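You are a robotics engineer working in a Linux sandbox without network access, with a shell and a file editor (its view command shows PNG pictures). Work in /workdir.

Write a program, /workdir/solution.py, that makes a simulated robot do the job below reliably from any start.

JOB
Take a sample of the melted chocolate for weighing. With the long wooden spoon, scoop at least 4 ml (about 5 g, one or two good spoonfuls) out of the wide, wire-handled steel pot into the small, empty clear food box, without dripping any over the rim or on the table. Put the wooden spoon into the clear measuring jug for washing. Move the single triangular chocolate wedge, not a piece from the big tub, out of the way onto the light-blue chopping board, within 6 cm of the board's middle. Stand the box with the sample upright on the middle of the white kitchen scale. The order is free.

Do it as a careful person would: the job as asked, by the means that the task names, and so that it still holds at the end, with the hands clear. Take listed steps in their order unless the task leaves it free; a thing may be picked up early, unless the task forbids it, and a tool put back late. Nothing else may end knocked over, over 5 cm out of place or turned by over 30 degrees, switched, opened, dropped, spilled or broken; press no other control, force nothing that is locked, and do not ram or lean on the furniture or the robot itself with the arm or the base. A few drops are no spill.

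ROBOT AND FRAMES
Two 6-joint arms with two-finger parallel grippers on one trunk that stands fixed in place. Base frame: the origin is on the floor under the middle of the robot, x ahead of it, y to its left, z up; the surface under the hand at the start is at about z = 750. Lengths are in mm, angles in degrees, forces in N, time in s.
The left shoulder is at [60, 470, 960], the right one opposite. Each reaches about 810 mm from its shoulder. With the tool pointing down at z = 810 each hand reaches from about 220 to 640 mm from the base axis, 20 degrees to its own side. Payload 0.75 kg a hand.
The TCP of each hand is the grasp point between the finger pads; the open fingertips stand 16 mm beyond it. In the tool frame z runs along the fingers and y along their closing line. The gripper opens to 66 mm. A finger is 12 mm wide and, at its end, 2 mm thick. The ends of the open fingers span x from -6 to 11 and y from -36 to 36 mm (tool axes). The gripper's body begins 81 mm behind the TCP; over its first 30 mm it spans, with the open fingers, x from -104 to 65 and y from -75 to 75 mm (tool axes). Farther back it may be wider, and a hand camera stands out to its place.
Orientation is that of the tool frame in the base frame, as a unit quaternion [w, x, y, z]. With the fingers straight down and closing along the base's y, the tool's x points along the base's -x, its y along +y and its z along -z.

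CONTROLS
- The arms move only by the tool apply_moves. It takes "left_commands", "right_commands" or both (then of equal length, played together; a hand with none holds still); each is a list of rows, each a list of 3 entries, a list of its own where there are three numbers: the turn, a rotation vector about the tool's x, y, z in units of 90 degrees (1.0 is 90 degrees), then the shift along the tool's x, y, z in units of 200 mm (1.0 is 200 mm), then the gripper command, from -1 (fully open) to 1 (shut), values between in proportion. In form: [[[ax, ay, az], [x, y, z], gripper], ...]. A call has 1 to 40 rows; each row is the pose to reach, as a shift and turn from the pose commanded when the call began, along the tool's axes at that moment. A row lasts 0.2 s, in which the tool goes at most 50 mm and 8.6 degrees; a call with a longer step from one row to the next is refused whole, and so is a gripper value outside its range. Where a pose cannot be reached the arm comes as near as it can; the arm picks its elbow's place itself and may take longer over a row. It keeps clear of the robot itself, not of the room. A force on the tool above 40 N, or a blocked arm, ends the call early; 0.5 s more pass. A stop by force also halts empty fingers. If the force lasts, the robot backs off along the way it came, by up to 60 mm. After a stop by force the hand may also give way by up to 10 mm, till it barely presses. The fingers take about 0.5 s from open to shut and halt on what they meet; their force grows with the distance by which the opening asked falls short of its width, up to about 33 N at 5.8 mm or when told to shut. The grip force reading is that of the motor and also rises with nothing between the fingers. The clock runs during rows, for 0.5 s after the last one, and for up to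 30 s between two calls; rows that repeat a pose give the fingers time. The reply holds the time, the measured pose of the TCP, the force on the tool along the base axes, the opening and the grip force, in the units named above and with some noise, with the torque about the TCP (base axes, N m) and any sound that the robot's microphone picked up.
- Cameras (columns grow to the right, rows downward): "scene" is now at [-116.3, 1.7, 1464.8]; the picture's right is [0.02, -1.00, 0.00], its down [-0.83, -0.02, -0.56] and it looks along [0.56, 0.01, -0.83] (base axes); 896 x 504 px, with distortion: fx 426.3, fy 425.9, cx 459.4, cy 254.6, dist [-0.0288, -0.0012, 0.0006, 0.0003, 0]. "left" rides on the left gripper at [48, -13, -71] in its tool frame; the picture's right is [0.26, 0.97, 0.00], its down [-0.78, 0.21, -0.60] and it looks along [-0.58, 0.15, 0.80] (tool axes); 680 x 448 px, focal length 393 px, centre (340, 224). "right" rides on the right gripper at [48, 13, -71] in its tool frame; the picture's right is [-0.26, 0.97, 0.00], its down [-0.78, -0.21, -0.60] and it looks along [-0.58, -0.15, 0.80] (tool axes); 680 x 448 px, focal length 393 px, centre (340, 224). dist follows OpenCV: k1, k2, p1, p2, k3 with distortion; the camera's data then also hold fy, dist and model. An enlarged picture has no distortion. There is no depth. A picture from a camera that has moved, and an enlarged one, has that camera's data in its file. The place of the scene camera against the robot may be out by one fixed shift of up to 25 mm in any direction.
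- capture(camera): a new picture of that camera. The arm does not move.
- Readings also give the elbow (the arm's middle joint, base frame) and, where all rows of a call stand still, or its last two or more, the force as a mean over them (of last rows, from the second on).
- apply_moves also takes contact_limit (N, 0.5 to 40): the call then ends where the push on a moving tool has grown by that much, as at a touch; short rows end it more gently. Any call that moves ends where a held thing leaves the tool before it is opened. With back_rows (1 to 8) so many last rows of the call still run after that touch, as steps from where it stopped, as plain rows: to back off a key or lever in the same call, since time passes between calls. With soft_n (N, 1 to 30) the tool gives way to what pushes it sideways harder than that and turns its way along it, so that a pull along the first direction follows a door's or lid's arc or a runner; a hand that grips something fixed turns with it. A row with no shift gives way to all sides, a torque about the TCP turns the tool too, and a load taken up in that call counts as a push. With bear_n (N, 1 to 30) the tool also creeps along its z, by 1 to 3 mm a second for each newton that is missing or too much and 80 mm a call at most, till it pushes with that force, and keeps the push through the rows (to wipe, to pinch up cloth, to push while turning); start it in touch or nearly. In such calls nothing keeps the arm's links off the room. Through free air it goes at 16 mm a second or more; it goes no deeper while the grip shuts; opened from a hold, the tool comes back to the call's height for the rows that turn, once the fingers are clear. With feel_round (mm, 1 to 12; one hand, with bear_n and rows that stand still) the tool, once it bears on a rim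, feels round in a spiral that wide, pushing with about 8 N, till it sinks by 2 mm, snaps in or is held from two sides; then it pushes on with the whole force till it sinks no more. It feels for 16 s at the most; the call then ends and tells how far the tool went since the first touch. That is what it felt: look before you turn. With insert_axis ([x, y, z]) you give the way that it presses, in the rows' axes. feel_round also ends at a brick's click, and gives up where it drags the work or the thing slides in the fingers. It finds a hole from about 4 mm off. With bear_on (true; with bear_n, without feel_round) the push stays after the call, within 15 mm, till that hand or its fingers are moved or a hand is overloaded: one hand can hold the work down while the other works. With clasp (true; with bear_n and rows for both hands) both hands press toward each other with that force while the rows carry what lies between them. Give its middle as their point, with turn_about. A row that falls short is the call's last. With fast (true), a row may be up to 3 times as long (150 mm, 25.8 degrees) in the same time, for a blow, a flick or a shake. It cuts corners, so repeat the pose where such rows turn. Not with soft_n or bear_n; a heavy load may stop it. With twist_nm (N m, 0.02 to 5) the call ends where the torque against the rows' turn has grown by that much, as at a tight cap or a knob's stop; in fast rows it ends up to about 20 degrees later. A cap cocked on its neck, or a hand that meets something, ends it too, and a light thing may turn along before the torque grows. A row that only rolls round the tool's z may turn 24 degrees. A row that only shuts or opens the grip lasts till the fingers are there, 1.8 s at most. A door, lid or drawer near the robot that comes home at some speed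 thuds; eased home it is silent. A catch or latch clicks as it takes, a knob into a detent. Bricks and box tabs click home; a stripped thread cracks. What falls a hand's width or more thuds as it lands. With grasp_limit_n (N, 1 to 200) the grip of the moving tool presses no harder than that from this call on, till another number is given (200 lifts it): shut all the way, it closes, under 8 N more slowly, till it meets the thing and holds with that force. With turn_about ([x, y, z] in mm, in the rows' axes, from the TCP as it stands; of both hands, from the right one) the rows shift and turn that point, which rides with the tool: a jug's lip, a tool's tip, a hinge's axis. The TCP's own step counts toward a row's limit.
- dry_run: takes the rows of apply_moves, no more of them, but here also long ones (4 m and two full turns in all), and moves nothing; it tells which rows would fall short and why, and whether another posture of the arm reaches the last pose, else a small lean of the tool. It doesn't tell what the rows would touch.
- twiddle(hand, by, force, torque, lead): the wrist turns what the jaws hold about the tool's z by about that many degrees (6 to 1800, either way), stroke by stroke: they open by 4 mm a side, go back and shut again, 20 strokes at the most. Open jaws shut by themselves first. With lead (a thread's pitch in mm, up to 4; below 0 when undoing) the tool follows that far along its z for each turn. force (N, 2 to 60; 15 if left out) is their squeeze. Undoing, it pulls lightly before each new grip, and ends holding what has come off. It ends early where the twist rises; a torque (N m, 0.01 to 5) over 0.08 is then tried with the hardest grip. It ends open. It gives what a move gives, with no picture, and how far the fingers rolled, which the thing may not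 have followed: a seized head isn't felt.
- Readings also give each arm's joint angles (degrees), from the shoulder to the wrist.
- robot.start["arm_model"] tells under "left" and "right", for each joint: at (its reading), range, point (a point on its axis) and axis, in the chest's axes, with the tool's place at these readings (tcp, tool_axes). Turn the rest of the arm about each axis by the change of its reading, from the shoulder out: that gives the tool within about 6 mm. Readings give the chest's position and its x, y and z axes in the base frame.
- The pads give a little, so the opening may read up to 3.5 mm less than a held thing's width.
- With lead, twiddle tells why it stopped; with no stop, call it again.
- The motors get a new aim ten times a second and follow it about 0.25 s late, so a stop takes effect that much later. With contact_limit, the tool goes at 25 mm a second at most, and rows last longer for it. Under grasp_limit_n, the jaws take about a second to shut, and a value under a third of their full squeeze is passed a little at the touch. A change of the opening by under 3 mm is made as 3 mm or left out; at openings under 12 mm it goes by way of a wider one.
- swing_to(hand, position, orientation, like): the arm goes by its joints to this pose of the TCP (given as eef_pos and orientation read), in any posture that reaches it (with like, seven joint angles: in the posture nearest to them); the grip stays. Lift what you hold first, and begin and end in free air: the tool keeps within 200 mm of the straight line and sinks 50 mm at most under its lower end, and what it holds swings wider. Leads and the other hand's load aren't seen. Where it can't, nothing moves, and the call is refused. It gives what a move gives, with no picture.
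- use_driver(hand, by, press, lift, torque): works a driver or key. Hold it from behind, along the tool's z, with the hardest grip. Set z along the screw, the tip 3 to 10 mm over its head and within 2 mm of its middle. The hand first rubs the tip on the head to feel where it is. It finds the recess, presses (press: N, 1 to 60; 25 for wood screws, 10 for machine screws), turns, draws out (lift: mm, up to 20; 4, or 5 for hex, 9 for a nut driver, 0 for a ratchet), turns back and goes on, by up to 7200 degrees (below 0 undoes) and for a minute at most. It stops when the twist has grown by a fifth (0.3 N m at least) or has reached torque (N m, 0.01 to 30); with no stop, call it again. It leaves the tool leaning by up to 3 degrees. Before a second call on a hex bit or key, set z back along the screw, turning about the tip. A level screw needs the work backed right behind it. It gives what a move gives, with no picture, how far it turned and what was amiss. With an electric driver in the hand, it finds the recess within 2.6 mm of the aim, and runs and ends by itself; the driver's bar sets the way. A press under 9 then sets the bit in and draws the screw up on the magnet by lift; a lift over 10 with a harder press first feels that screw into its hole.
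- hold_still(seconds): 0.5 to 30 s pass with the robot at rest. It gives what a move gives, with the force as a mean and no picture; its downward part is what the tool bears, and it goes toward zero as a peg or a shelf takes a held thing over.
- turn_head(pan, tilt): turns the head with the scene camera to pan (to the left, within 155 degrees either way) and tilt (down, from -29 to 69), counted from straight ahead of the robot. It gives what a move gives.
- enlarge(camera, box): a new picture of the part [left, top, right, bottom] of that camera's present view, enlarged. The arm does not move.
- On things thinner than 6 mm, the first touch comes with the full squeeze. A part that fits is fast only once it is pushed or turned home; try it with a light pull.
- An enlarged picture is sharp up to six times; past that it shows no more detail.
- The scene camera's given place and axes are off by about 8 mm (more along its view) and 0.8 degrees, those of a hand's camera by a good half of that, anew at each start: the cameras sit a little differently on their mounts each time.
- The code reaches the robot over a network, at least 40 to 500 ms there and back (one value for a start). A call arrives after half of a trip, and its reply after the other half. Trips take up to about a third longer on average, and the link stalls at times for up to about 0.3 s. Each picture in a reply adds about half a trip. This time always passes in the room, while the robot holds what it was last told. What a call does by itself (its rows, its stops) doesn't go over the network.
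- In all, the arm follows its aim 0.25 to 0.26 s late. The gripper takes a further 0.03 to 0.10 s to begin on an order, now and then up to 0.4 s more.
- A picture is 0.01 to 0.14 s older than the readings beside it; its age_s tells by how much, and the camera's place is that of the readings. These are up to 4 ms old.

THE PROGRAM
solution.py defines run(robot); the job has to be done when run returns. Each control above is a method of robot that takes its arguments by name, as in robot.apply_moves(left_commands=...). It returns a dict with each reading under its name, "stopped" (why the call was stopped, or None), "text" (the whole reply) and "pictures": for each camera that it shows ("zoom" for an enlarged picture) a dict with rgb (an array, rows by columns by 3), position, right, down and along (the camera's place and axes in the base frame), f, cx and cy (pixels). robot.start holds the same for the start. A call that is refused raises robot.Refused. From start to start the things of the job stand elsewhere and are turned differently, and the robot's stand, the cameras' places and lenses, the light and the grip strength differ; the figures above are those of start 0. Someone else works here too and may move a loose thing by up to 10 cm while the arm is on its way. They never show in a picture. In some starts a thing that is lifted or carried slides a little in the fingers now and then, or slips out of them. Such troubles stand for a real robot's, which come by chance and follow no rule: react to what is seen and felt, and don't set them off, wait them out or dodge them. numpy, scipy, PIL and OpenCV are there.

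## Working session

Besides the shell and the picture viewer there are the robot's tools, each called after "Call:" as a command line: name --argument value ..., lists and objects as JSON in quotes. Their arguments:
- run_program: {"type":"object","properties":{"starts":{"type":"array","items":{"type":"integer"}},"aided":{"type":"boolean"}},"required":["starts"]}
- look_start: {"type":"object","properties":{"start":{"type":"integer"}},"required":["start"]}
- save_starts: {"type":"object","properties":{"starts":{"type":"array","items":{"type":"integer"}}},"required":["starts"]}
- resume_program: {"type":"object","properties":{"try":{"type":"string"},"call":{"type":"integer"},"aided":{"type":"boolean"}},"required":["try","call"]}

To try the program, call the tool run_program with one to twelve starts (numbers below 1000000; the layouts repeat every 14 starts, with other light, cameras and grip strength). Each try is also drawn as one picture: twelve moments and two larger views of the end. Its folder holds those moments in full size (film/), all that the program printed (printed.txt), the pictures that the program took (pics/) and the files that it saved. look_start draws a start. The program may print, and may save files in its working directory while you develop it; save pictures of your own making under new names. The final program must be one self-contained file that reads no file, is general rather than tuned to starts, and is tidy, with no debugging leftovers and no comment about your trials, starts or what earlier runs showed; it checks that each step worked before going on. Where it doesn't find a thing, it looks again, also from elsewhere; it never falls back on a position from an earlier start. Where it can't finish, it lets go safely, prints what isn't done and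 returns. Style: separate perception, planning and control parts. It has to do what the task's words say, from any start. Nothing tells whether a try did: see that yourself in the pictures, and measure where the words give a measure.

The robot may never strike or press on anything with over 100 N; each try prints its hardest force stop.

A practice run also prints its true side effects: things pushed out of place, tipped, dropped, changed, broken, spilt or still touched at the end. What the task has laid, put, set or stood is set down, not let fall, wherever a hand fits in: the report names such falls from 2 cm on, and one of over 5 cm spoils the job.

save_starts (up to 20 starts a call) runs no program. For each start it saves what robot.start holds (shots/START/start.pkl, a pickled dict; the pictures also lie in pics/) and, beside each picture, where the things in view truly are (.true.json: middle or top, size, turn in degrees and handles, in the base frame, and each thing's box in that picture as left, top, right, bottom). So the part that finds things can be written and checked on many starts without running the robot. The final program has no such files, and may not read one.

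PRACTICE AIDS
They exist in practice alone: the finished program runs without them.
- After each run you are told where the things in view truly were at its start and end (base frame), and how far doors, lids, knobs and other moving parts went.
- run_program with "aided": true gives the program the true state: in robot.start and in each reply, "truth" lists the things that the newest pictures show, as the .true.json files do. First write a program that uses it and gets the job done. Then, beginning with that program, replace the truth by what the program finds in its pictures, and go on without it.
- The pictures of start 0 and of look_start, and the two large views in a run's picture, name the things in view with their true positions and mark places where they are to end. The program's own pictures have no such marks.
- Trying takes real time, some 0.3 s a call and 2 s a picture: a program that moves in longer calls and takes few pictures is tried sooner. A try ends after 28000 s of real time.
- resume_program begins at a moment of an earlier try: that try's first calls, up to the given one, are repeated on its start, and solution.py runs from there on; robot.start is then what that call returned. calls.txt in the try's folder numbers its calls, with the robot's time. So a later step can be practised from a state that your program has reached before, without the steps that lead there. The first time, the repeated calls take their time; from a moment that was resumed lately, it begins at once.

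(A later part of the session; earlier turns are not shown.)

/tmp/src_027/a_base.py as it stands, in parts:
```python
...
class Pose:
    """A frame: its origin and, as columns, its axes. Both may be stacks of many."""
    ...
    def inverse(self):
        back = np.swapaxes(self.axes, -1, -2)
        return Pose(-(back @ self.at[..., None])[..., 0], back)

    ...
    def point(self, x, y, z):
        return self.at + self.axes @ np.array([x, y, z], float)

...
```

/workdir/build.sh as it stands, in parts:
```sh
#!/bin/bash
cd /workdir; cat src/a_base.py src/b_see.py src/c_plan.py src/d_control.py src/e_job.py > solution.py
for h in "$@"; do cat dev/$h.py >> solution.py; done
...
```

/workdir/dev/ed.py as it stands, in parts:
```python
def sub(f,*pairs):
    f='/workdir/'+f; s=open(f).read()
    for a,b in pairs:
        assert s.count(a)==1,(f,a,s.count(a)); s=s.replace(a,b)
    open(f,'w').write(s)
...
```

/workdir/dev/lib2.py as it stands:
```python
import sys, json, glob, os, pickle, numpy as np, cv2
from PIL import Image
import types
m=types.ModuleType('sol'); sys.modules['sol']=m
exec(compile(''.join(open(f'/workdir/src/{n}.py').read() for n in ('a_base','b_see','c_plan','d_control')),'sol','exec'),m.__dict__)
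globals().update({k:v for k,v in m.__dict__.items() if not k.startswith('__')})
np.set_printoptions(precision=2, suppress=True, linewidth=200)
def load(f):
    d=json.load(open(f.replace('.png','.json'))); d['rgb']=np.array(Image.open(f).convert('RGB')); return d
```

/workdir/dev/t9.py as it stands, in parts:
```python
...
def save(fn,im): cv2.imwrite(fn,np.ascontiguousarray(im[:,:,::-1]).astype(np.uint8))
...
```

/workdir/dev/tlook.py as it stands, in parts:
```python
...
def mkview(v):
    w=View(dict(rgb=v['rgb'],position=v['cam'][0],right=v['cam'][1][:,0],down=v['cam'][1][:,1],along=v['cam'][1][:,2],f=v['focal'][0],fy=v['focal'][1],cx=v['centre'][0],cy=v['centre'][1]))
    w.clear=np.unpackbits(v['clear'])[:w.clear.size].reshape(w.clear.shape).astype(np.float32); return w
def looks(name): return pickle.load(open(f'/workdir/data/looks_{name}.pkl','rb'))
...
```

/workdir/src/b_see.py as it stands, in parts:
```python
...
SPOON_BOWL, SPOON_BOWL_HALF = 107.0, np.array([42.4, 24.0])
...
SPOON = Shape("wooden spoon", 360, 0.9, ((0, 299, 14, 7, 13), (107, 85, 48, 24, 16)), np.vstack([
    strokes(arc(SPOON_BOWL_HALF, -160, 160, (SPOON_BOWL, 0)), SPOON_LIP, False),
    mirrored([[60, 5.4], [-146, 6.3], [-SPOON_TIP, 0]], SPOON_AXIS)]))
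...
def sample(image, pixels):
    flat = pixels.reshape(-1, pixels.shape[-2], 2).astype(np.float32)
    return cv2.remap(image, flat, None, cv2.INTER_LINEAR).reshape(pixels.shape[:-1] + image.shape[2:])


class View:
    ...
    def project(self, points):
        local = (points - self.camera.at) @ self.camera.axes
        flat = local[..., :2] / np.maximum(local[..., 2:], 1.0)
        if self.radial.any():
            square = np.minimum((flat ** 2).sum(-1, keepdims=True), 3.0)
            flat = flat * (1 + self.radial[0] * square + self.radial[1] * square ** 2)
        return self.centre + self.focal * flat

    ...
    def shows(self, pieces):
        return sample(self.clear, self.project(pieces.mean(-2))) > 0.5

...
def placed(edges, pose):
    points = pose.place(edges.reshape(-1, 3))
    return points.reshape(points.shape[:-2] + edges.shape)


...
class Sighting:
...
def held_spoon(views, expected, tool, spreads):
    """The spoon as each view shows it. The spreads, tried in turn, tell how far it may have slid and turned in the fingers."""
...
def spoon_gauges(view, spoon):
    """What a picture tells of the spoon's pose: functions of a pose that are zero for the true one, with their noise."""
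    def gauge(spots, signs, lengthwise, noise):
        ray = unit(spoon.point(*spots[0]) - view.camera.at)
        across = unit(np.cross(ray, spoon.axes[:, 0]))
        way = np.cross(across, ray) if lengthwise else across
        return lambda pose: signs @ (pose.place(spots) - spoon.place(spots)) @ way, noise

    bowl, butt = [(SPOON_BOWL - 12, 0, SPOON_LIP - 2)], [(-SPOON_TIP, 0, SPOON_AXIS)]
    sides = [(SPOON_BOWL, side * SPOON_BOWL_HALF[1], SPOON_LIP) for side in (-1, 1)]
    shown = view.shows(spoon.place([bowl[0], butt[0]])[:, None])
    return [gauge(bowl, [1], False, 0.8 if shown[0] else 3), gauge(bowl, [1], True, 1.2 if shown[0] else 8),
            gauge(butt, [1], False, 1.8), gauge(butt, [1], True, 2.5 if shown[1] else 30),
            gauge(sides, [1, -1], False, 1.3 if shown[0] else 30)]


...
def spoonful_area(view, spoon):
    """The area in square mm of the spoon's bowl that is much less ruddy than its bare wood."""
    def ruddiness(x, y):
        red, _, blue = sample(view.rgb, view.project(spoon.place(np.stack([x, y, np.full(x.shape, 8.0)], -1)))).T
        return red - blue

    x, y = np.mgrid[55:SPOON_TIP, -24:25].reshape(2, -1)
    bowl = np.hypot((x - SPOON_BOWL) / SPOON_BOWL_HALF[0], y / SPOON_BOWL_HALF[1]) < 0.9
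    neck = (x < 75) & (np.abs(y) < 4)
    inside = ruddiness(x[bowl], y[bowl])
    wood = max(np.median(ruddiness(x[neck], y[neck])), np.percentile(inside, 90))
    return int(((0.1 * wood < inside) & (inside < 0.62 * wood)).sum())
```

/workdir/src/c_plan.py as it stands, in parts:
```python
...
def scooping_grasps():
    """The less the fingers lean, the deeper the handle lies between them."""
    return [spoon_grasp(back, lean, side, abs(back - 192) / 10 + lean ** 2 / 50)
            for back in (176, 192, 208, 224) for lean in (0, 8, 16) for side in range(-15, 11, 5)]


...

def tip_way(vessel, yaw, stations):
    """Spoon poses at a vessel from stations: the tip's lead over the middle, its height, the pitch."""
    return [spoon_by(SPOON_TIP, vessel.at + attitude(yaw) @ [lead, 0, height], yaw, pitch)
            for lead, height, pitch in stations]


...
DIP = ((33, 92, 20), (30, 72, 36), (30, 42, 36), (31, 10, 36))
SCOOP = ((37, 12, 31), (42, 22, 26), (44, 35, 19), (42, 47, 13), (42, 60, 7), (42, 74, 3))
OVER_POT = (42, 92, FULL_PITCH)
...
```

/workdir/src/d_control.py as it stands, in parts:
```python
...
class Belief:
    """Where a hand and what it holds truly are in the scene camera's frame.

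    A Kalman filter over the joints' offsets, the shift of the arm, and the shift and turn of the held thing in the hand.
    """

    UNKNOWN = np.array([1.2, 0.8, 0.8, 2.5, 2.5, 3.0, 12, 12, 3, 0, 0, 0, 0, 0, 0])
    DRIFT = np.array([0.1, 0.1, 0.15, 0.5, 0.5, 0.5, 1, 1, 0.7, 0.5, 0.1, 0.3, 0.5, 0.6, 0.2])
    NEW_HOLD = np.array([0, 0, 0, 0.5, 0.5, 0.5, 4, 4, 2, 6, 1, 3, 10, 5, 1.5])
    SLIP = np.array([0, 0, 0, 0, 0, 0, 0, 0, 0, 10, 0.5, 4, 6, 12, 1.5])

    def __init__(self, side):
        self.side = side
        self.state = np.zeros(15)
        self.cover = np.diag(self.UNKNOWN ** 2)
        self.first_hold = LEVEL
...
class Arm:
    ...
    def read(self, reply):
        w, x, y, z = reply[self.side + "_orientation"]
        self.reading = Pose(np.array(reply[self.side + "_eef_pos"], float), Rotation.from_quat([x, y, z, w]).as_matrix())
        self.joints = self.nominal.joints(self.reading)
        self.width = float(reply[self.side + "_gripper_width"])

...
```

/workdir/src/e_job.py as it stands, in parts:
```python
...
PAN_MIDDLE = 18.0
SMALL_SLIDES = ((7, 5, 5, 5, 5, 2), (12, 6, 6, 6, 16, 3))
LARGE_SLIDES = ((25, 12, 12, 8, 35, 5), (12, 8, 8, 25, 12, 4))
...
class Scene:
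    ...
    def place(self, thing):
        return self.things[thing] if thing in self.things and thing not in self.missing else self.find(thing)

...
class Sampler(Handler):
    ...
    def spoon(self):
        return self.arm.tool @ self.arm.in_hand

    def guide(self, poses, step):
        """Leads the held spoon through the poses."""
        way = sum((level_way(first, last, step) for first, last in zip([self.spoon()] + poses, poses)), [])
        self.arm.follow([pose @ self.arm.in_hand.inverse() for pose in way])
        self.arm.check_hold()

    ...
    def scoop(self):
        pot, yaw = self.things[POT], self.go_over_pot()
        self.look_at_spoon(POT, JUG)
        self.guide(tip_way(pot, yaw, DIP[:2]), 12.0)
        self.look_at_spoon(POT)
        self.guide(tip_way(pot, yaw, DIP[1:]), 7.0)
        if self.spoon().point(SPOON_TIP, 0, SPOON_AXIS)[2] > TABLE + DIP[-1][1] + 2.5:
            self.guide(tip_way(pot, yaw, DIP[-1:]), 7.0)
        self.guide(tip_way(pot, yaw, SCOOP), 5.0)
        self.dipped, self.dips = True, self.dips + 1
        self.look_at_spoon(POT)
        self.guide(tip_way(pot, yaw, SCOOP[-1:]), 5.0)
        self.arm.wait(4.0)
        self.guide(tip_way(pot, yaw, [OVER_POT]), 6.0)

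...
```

View /tmp/m.png

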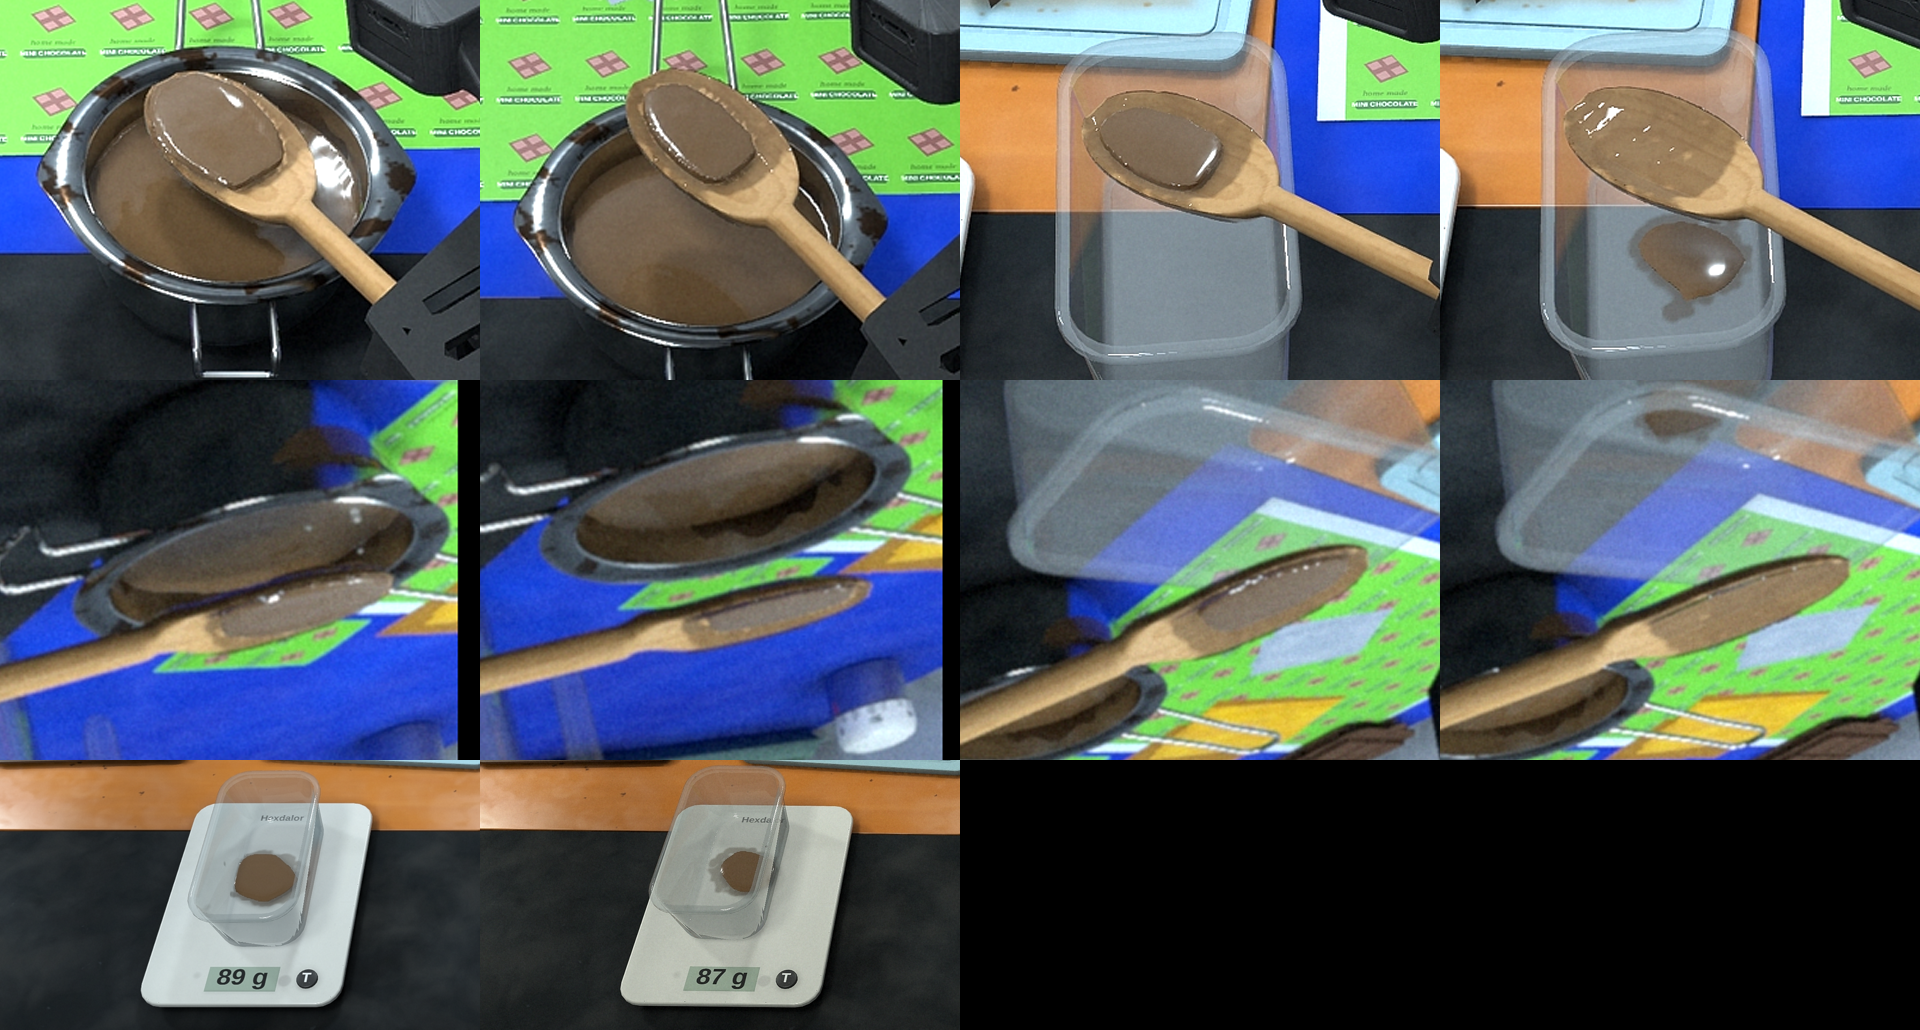

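```bash
cd /workdir; (for n in 28 30 31; do python3 dev/mklooks.py runs/028_start$n; done & for n in 32 35 39; do python3 dev/mklooks.py runs/028_start$n; done; wait) 2>&1 | grep -c runs; cat > dev/troll.py <<'E'
exec(open('/workdir/dev/tlook.py').read().split("if __name__")[0])
S=((7, 5, 5, 5, 5, 2), (12, 6, 6, 6, 16, 3))
def roll(p): return np.degrees(np.arctan2(p.axes[2,1],p.axes[2,2]))
for name in sys.argv[1:]:
    o=[]
    for k,r in enumerate(looks(name)[:7]):
        vs=[mkview(v) for v in r['views']]; tool=Pose(*r['tool']); b=Pose(*r['before']); a=Pose(*r['after'])
        ss=held_spoon(vs,b,tool,S); T=r['truth']['tilt']; tr=np.degrees(np.arccos(min(1,np.cos(np.radians(T))/np.cos(np.radians(a.pitch)))))
        el=[np.degrees(np.arctan2(*a.inverse().point(*v.camera.at)[[2,1]])) for v in vs]
        o.append(f"p{a.pitch:.0f} bel{roll(a):.0f} T{tr:.0f} A{roll(ss[0].pose):.0f}@{el[0]:.0f} S{roll(ss[1].pose):.0f}@{el[1]:.0f}")
    print(name[-2:],' | '.join(o),flush=True)
E
python3 dev/troll.py 028_start{28,29,30,31,32,35,39} 027_start{33,34}
```

```text
6
28 p7 bel-8 T14 A-8@59 S-8@15 | p35 bel-0 T9 A-0@34 S-1@15 | p2 bel-1 T9 A-4@59 S-3@20 | p3 bel-2 T9 A-5@59 S-5@20 | p1 bel-1 T8 A-5@60 S-3@32 | p2 bel-0 T7 A-2@59 S-1@33 | p10 bel-1 T10 A-4@62 S-1@116
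29 p6 bel5 T2 A5@47 S5@1 | p36 bel0 T9 A-1@30 S1@12 | p4 bel-1 T8 A-3@59 S-3@20 | p1 bel-1 T7 A-2@58 S-3@17 | p5 bel-3 T7 A-5@58 S-2@27 | p1 bel0 T4 A-2@56 S1@24 | p11 bel-1 T5 A-2@54 S-0@76
30 p6 bel3 T3 A3@48 S3@4 | p37 bel-1 T10 A-2@33 S-1@16 | p1 bel-1 T8 A-4@59 S-2@20 | p1 bel-2 T8 A-4@59 S-3@19 | p1 bel0 T6 A-2@60 S-1@38 | p1 bel-0 T6 A-1@60 S-0@39 | p9 bel-3 T6 A-5@56 S-1@79
31 p9 bel4 T1 A4@53 S4@2 | p36 bel-1 T10 A-1@36 S-1@8 | p1 bel-1 T7 A-1@65 S-3@19 | p1 bel-1 T6 A-1@65 S-3@18 | p1 bel1 T4 A-0@60 S1@34 | p1 bel0 T5 A0@60 S0@36 | p7 bel1 T5 A3@130 S4@-73
32 p9 bel4 T2 A5@48 S4@6 | p36 bel-0 T8 A0@35 S-1@18 | p1 bel-2 T12 A-6@61 S-6@22 | p1 bel-2 T10 A-5@60 S-6@20 | p2 bel-1 T8 A-3@59 S-2@45 | p1 bel-0 T7 A-2@59 S-2@46 | p7 bel-0 T8 A-2@56 S-1@105
35 p10 bel-3 T9 A-2@54 S-3@12 | p36 bel-2 T12 A-2@35 S-2@18 | p2 bel-0 T4 A-1@58 S-1@20 | p1 bel-1 T5 A-1@58 S-1@19 | p1 bel-0 T5 A-2@57 S0@28 | p9 bel-1 T5 A-2@57 S-0@34 | p9 bel1 T4 A1@61 S4@127
39 p8 bel3 T0 A4@46 S3@9 | p36 bel0 T8 A1@37 S1@27 | p1 bel1 T3 A3@55 S1@22 | p1 bel-0 T4 A-0@55 S0@21 | p1 bel0 T4 A-0@60 S1@35 | p1 bel1 T4 A1@60 S1@36 | p9 bel3 T7 A9@56 S9@96
33 p8 bel4 T2 A5@49 S4@5 | p36 bel0 T9 A1@34 S-0@15 | p1 bel-2 T9 A-4@61 S-4@21 | p1 bel-1 T7 A-3@60 S-3@19 | p1 bel-0 T6 A-2@60 S-0@32 | p1 bel0 T5 A-1@59 S-0@32 | p7 bel-1 T6 A1@126 S-4@-19
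34 p12 bel-2 T9 A-1@51 S-3@11 | p35 bel0 T8 A1@34 S-0@17 | p4 bel-1 T8 A-2@58 S-4@21 | p1 bel-1 T7 A-1@58 S-2@18 | p1 bel-1 T6 A-3@57 S-2@26 | p1 bel-1 T5 A-2@56 S-1@26 | p18 bel-3 T9 A-4@62 S-2@92
```

```bash
cd /workdir; cat > dev/showbowl2.py <<'E'
exec(open('/workdir/dev/tlook.py').read().split("if __name__")[0])
ims=[]
for name,k,g in (('028_start29',3,5),('027_start34',3,7),('028_start28',3,8),('028_start32',3,8),('028_start35',3,8),('028_start30',3,9),('028_start31',3,9),('028_start39',3,9),('027_start33',3,9),('028_start36',22,8)):
    r=looks(name)[k]; v=mkview(r['views'][0]); sp=Pose(*r['after'])
    y,x=np.mgrid[-30:30:.3,50:158:.3]; px=v.project(sp.place(np.dstack([x,y,np.full(x.shape,8.)]))); im=sample(v.rgb,px)
    rd=im[...,0]-im[...,2]; bowl=np.hypot((x-107)/42.4,y/24)<.9; wood=max(np.median(rd[(x<75)&(x>55)&(abs(y)<4)]),np.percentile(rd[bowl],90))
    a=np.clip(im*1.2,0,255).astype(np.uint8); cv2.putText(a,f'{name[-2:]} {g}g {spoonful_area(v,sp)}',(4,16),0,.55,(255,255,0),2)
    b=cv2.applyColorMap(np.clip(rd/wood*255,0,255).astype(np.uint8),cv2.COLORMAP_JET)[...,::-1]; ims.append(np.vstack([a,b]))
    print(name,g,[int((bowl&(rd<t*wood)).sum()*.09) for t in (.5,.55,.6,.65,.7)],np.round(np.median(rd[np.hypot(x-115,y)<10])/wood,2),[spoonful_area(mkview(q['views'][0]),Pose(*q['after'])) for q in looks(name)[k-1:k+2]])
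Image.fromarray(np.vstack([np.hstack(ims[i:i+5]) for i in range(0,len(ims),5)])).save('/tmp/m.png')
E
python3 dev/showbowl2.py
```

```text
028_start29 5 [950, 1443, 1573, 1696, 1904] 0.51 [2022, 1614, 1581]
027_start34 7 [429, 1352, 1491, 1590, 1751] 0.52 [1497, 1524, 1540]
028_start28 8 [567, 1553, 1741, 1819, 1935] 0.54 [1690, 1769, 1771]
028_start32 8 [315, 1169, 1747, 1799, 1901] 0.55 [1683, 1767, 1801]
028_start35 8 [833, 1735, 1810, 1878, 1976] 0.5 [1760, 1837, 1796]
028_start30 9 [538, 1305, 1818, 1896, 1972] 0.56 [1830, 1851, 1782]
028_start31 9 [1531, 1976, 2044, 2123, 2202] 0.49 [1960, 2043, 2022]
028_start39 9 [449, 1484, 1763, 1833, 1911] 0.54 [1750, 1785, 1404]
027_start33 9 [566, 1613, 1942, 2000, 2079] 0.55 [1790, 1958, 1919]
028_start36 8 [1684, 1761, 1835, 1903, 1972] 0.43 [1734, 1864, 1583]
```

View /tmp/m.png

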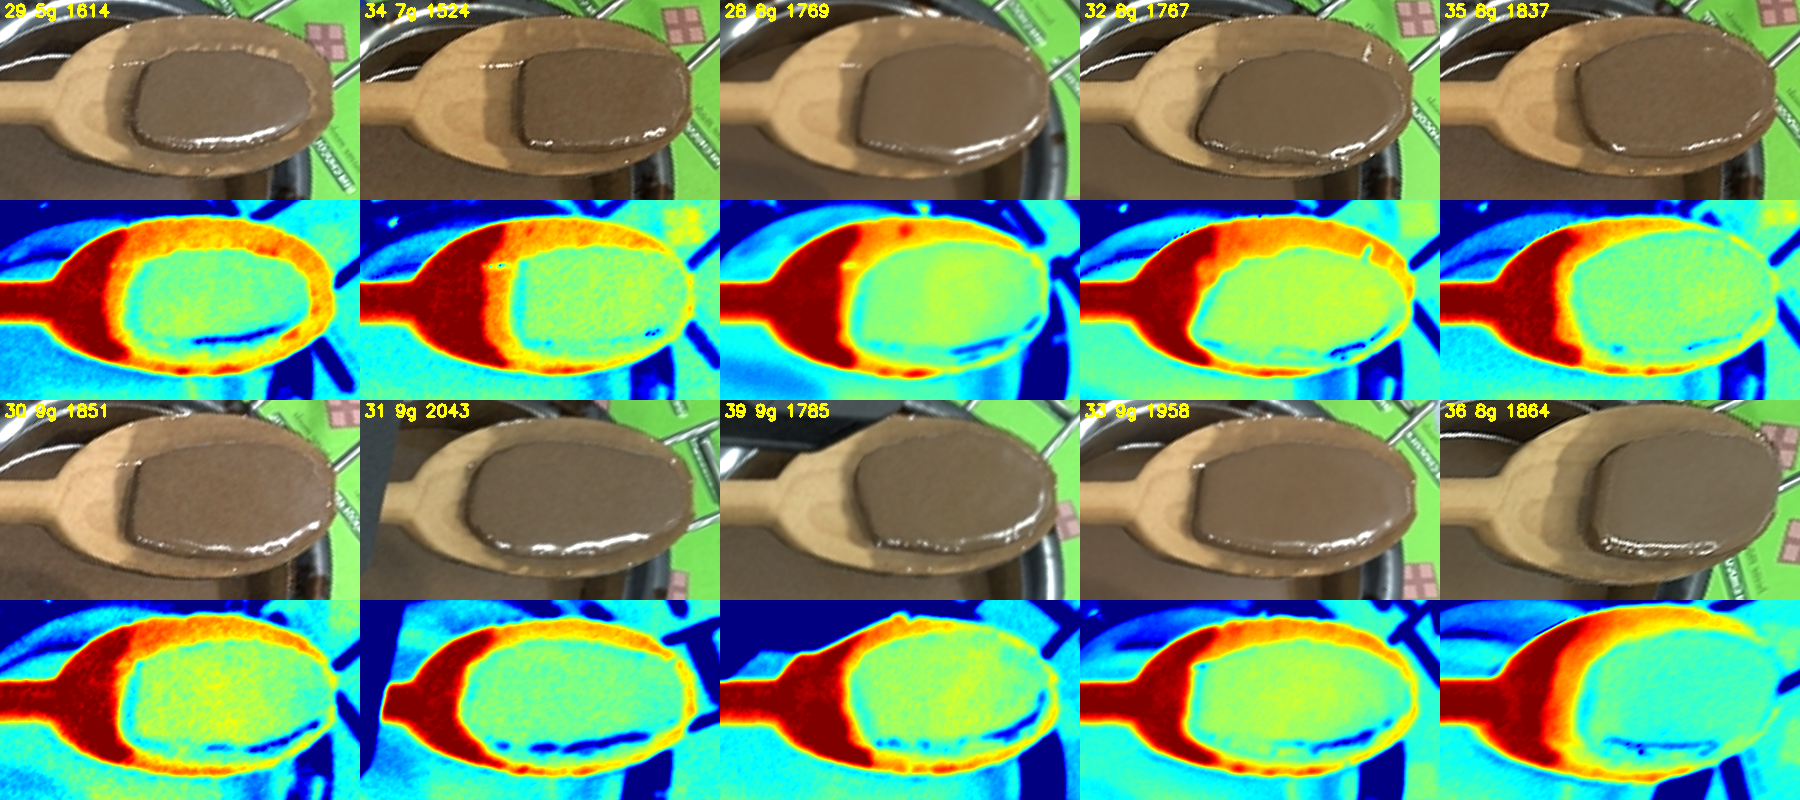

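```bash
cd /workdir; for r in runs/028_*; do echo $r; grep -E 'took food' $r/say.txt | sed -E 's/.*tool in thing//' | cut -c1-100;  grep -E 'set down' $r/say.txt | tail -1 | cut -c1-100; grep -E 'find (food|kitchen)' $r/say.txt | tail -2 | cut -c1-100; done | paste - - - - - | sed -E 's/\[[0-9]+ [0-9]+s\]//g; s/ +/ /g'; cat > dev/tlook4.py <<'E'
exec(open('/workdir/dev/tlook.py').read().split("if __name__")[0])
S=eval(sys.argv[1])
for name in sys.argv[2:]:
    o=[]
    for k,r in enumerate(looks(name)):
        if len(r['views'])<2: continue
        vs=[mkview(v) for v in r['views']]; tool=Pose(*r['tool']); b=Pose(*r['before'])
        vs=[v for v in vs if v.shows(placed(SPOON.edges,b)).mean()>.2]; ss=held_spoon(vs,b,tool,S)
        o.append(f"{k}:"+'/'.join(f'{s.score*100:.0f}' for s in ss)+('*' if np.mean([s.score for s in ss])<.95 else ''))
    print(name,' '.join(o),flush=True)
E
python3 dev/tlook4.py '((7, 5, 5, 5, 5, 2), (12, 6, 6, 6, 16, 3))' 028_start36 & python3 dev/tlook4.py '((3,3,3,3,1.5,1),(7, 5, 5, 5, 5, 2), (12, 6, 6, 6, 16, 3))' 028_start36; wait
```

```text
runs/028_start28	 [ 3. -42. 44.9] z [0.0, 0.0, -1.0] ([350.0, 73.0, 780.0], 175.0, 0)	 set down [383.4 261.9 768. ] was ([382.0, 253.0, 819.0], 180.0, 8)	 find kitchen scale [365.4 261.6 750. ] 1 ([360.0, 250.0, 759.0], -90.0, 0)	 find food box [391.2 263.5 768. ] 1 ([386.0, 252.0, 798.0], -180.0, 0)
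runs/028_start29	 [ 3. 42. 45.4] z [0.0, 0.0, -1.0] ([461.0, 128.0, 780.0], -174.0, 0)	 set down [432.5 292.3 768. ] was ([425.0, 303.0, 820.0], -180.0, 9)	 find kitchen scale [414.5 292.2 750. ] 0 ([410.0, 300.0, 759.0], -90.0, 0)	 find food box [432.5 295.6 768. ] 0 ([428.0, 303.0, 798.0], 180.0, 0)
runs/028_start30	 [ 3. -42. 45.5] z [0.0, 0.0, -1.0] ([306.0, 91.0, 780.0], 2.0, 0)	 set down [389.6 295.8 768. ] was ([374.0, 290.0, 817.0], 0.0, 10)	 find kitchen scale [371.6 295.7 750. ] 0 ([360.0, 300.0, 759.0], -90.0, 0)	 find food box [386.7 284.3 768. ] 2 ([375.0, 287.0, 798.0], 2.0, 0)
runs/028_start31	 [ 3. -42. 45.7] z [0.0, 0.0, -1.0] ([335.0, 83.0, 780.0], -173.0, 0)	 set down [378.9 253.2 768. ] was ([381.0, 243.0, 818.0], -180.0, 10)	 find kitchen scale [360.9 253.3 750. ] -1 ([360.0, 250.0, 759.0], -90.0, 0)	 find food box [386.2 242.7 768. ] 0 ([385.0, 240.0, 798.0], -180.0, 0)
runs/028_start32	 [ 3. -42. 46.8] z [0.0, 0.0, -1.0] ([331.0, 106.0, 780.0], 165.0, 0)	 set down [357.1 299.5 768. ] was ([377.0, 305.0, 821.0], 179.0, 8)	 find kitchen scale [339.1 299.3 750. ] 0 ([360.0, 300.0, 759.0], -90.0, 0)	 find food box [359.1 305.2 768. ] 0 ([379.0, 306.0, 798.0], -180.0, 0)
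runs/028_start35	 [ 3. -42. 45.5] z [0.0, 0.0, -1.0] ([385.0, 113.0, 781.0], 165.0, 1)	 set down [381.4 300.6 768. ] was ([380.0, 304.0, 814.0], 180.0, 9)	 find kitchen scale [363.4 300.6 750. ] 0 ([360.0, 300.0, 759.0], -90.0, 0)	 find food box [388.8 303. 768. ] 0 ([385.0, 301.0, 798.0], 180.0, 0)
runs/028_start36	 [ 3. -42. 47.4] z [0.0, 0.0, -1.0] ([397.0, 95.0, 780.0], 3.0, 0)	 set down [440.2 312.6 768. ] was ([428.0, 290.0, 813.0], 1.0, 12)	 find kitchen scale [422.2 313.9 750. ] 0 ([410.0, 301.0, 759.0], -90.0, 0)	 find food box [445.1 303.8 768. ] 1 ([432.0, 292.0, 798.0], 1.0, 0)
runs/028_start39	 [ 3. -42. 45.1] z [0.0, 0.0, -1.0] ([362.0, 135.0, 780.0], -14.0, 0)	 set down [359.1 284.6 768. ] was ([375.0, 305.0, 816.0], 0.0, 8)	 find kitchen scale [341.1 284.7 750. ] 0 ([360.0, 300.0, 759.0], -90.0, 0)	 find food box [364.6 292. 768. ] 0 ([382.0, 307.0, 798.0], 1.0, 0)
028_start36 0:109/111 1:95/108 2:118/109 3:113/113 4:107/113 5:105/111 6:123/104 7:110/119 8:109/119 9:105/115 10:104/113 11:128/105 12:111/117 13:109/107 14:100/100 15:127/107 16:111/118 17:110/113 18:111/112 19:110/108 20:125/105 21:112/113 22:109/113 23:118/97 24:121/111 25:126/101 26:109/99
028_start36 0:109/111 1:95/108 2:118/108 3:112/113 4:107/113 5:105/110 6:123/104 7:97/78* 8:109/119 9:105/115 10:104/112 11:128/105 12:100/78* 13:109/107 14:99/99 15:127/107 16:99/78* 17:111/114 18:112/112 19:110/108 20:124/105 21:106/74* 22:105/81* 23:118/97 24:121/111 25:126/101 26:109/99
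```

```bash
cd /workdir; python3 - <<'E'
exec(open('/workdir/dev/ed.py').read())
sub('src/b_see.py',
("gauge(sides, [1, -1], False, 1.3 if shown[0] else 30)]","gauge(sides, [1, -1], False, 0.9 + abs(spoon.pitch) / 15 if shown[0] else 30)]"),
("""    bowl = np.hypot((x - SPOON_BOWL) / SPOON_BOWL_HALF[0], y / SPOON_BOWL_HALF[1]) < 0.9
""","""    bowl = np.hypot((x - SPOON_BOWL - 3) / SPOON_BOWL_HALF[0], y / SPOON_BOWL_HALF[1]) < 0.9
"""))
sub('src/d_control.py',("0.5, 0.1, 0.3, 0.5, 0.6, 0.2])","0.5, 0.1, 0.3, 1.4, 0.6, 0.2])"))
sub('src/c_plan.py',
("for back in (176, 192, 208, 224)","for back in (176, 192, 208)"),
("abs(back - 192) / 10 + lean ** 2 / 50","abs(back - 188) / 6 + lean ** 2 / 50"),
("""def tip_way(vessel, yaw, stations):""","""def tip_way(vessel, yaw, stations, roll=0.0):"""),
("[lead, 0, height], yaw, pitch)","[lead, 0, height], yaw, pitch, roll)"),
("(42, 47, 13), (42, 60, 7), (42, 74, 3))","(42, 47, 12), (42, 60, 6), (42, 74, 2))\nSCOOP_ROLL = 2.0  # makes up for the wrist's play"),
)
sub('src/e_job.py',
("SMALL_SLIDES = ((7,","SMALL_SLIDES = ((3, 3, 3, 3, 1.5, 1), (7,"),
("self.guide(tip_way(pot, yaw, SCOOP), 5.0)","self.guide(tip_way(pot, yaw, SCOOP, SCOOP_ROLL), 5.0)"),
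)
E
./build.sh; python3 dev/simplan.py 2>&1 | cut -c1-250 | sed -E 's/looks:[0-9-]+ wedge\[[^]]*\] move_w:[0-9-]+//; s/away.*//'; python3 dev/showbowl2.py | sed -E 's/\[[^]]*\] [0-9.]+ //'
```

```text
0 241s cpu 1s  spoon[-44,3 z0.28,-0.25] add_sp:42-100 add_sp:42-100 spoon_:53-100 gap 27 
1 238s cpu 1s  spoon[-44,2 z0.28,-0.17] add_sp:37-105 add_sp:37-105 spoon_:58-101 gap 24 
2 237s cpu 1s  spoon[-44,1 z0.28,-0.08] add_sp:35-103 add_sp:38-103 spoon_:60-99 gap 21 
3 242s cpu 1s  spoon[-42,-1 z0.14,0.09] add_sp:23-106 add_sp:43-106 spoon_:65-105 gap 61 
4 245s cpu 1s  spoon[-44,1 z0.28,-0.08] add_sp:35-103 add_sp:38-103 spoon_:60-99 gap 21 
5 233s cpu 1s  spoon[-60,0 z0.28,0.00] add_sp:34-108 add_sp:37-108 spoon_:60-104 gap 34 
6 252s cpu 1s  spoon[-44,1 z0.28,-0.08] add_sp:38-103 add_sp:38-103 spoon_:60-99 gap 21 
7 252s cpu 2s  spoon[-44,0 z0.28,0.00] add_sp:35-102 add_sp:35-102 spoon_:58-104 gap 25 
8 241s cpu 1s  spoon[-60,2 z0.28,-0.17] add_sp:38-107 add_sp:38-107 spoon_:58-101 gap 29 
9 243s cpu 1s  spoon[-44,1 z0.28,-0.08] add_sp:37-109 add_sp:39-109 spoon_:60-107 gap 30 
10 244s cpu 2s  spoon[-60,-1 z0.28,0.08] add_sp:21-108 add_sp:37-108 spoon_:60-106 gap 72 
11 231s cpu 1s  spoon[-60,3 z0.28,-0.25] add_sp:44-106 add_sp:44-106 spoon_:53-102 gap 23 
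12 246s cpu 1s  spoon[-44,0 z0.28,0.00] add_sp:35-102 add_sp:35-102 spoon_:58-102 gap 25 
13 239s cpu 1s  spoon[-44,-1 z0.28,0.08] add_sp:24-107 add_sp:37-107 spoon_:59-106 gap 71 
028_start29 5 [2151, 1614, 1584]
027_start34 7 [1593, 1622, 1622]
028_start28 8 [1786, 1880, 1893]
028_start32 8 [1775, 1849, 1927]
028_start35 8 [1880, 1958, 1915]
028_start30 9 [1941, 1960, 1892]
028_start31 9 [2083, 2128, 2115]
028_start39 9 [1826, 1884, 1207]
027_start33 9 [1897, 2059, 2020]
028_start36 8 [1853, 1989, 1650]
```

```bash
cd /workdir; wc -l src/*.py; cat build.sh; cat src/a_base.py
```

```text
  114 src/a_base.py
  479 src/b_see.py
  356 src/c_plan.py
  286 src/d_control.py
  512 src/e_job.py
 1747 total
#!/bin/bash
cd /workdir; cat src/a_base.py src/b_see.py src/c_plan.py src/d_control.py src/e_job.py > solution.py
for h in "$@"; do cat dev/$h.py >> solution.py; done
python3 -m py_compile solution.py
"""Takes a sample of melted chocolate for weighing.

Parts: geometry, perception, planning, control, the job. Lengths are in mm, angles in degrees.
"""
from dataclasses import dataclass

import cv2
import numpy as np
from scipy.spatial.transform import Rotation

# ----------------------------------------------------------------------------------------------
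# Geometry
# ----------------------------------------------------------------------------------------------

TABLE = 750.0
UP = np.array([0.0, 0.0, 1.0])
FINGERS_DOWN = np.diag([-1.0, 1.0, -1.0])


class Trouble(Exception):
    """A step did not work."""


def turn(axis, angle):
    """Rotation matrices about the axis 0, 1 or 2, for one angle or an array of them."""
    angle = np.radians(np.asarray(angle, float))
    i, j = (axis + 1) % 3, (axis + 2) % 3
    out = np.zeros(angle.shape + (3, 3))
    out[..., axis, axis] = 1
    out[..., i, i] = out[..., j, j] = np.cos(angle)
    out[..., j, i] = np.sin(angle)
    out[..., i, j] = -np.sin(angle)
    return out


def attitude(yaw, pitch=0.0, roll=0.0):
    """Axes turned by yaw about z, then nose down by pitch, then by roll about the nose."""
    return turn(2, yaw) @ turn(1, pitch) @ turn(0, roll)


def from_rotvec(vector):
    return Rotation.from_rotvec(vector, degrees=True).as_matrix()


def to_rotvec(axes):
    return Rotation.from_matrix(axes).as_rotvec(degrees=True)


def wrap(angle):
    return (angle + 180.0) % 360.0 - 180.0


def heading(vector):
    return float(np.degrees(np.arctan2(vector[1], vector[0])))


def unit(vectors):
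    return vectors / (np.linalg.norm(vectors, axis=-1, keepdims=True) + 1e-9)


@dataclass(frozen=True, eq=False)
class Pose:
    """A frame: its origin and, as columns, its axes. Both may be stacks of many."""
    at: np.ndarray
    axes: np.ndarray

    def __matmul__(self, inner):
        return Pose(self.at + (self.axes @ inner.at[..., None])[..., 0], self.axes @ inner.axes)

    def inverse(self):
        back = np.swapaxes(self.axes, -1, -2)
        return Pose(-(back @ self.at[..., None])[..., 0], back)

    def place(self, points):
        """Points of this frame (N by 3) in the outer frame."""
        return np.asarray(points, float) @ np.swapaxes(self.axes, -1, -2) + self.at[..., None, :]

    def point(self, x, y, z):
        return self.at + self.axes @ np.array([x, y, z], float)

    def moved(self, shift):
        return Pose(self.at + shift, self.axes)

    def toward(self, other, part):
        spin = from_rotvec(part * to_rotvec(self.axes.T @ other.axes))
        return Pose(self.at + part * (other.at - self.at), self.axes @ spin)

    def gap(self, other):
        """Distance and angle to the other pose."""
        return (float(np.linalg.norm(other.at - self.at)),
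                float(np.linalg.norm(to_rotvec(self.axes.T @ other.axes))))

    def miss(self, other):
        """The shift and the turn from this pose to the other, along this one's axes."""
        step = self.inverse() @ other
        return np.r_[step.at, to_rotvec(step.axes)]

    @property
    def yaw(self):
        return heading(self.axes[:, 0])

    @property
    def pitch(self):
        return float(-np.degrees(np.arcsin(self.axes[2, 0])))


LEVEL = Pose(np.zeros(3), np.eye(3))


def standing(x, y, yaw, z=TABLE):
    """The pose of a thing that stands level."""
    return Pose(np.stack(np.broadcast_arrays(x, y, z), -1).astype(float), turn(2, yaw))
```

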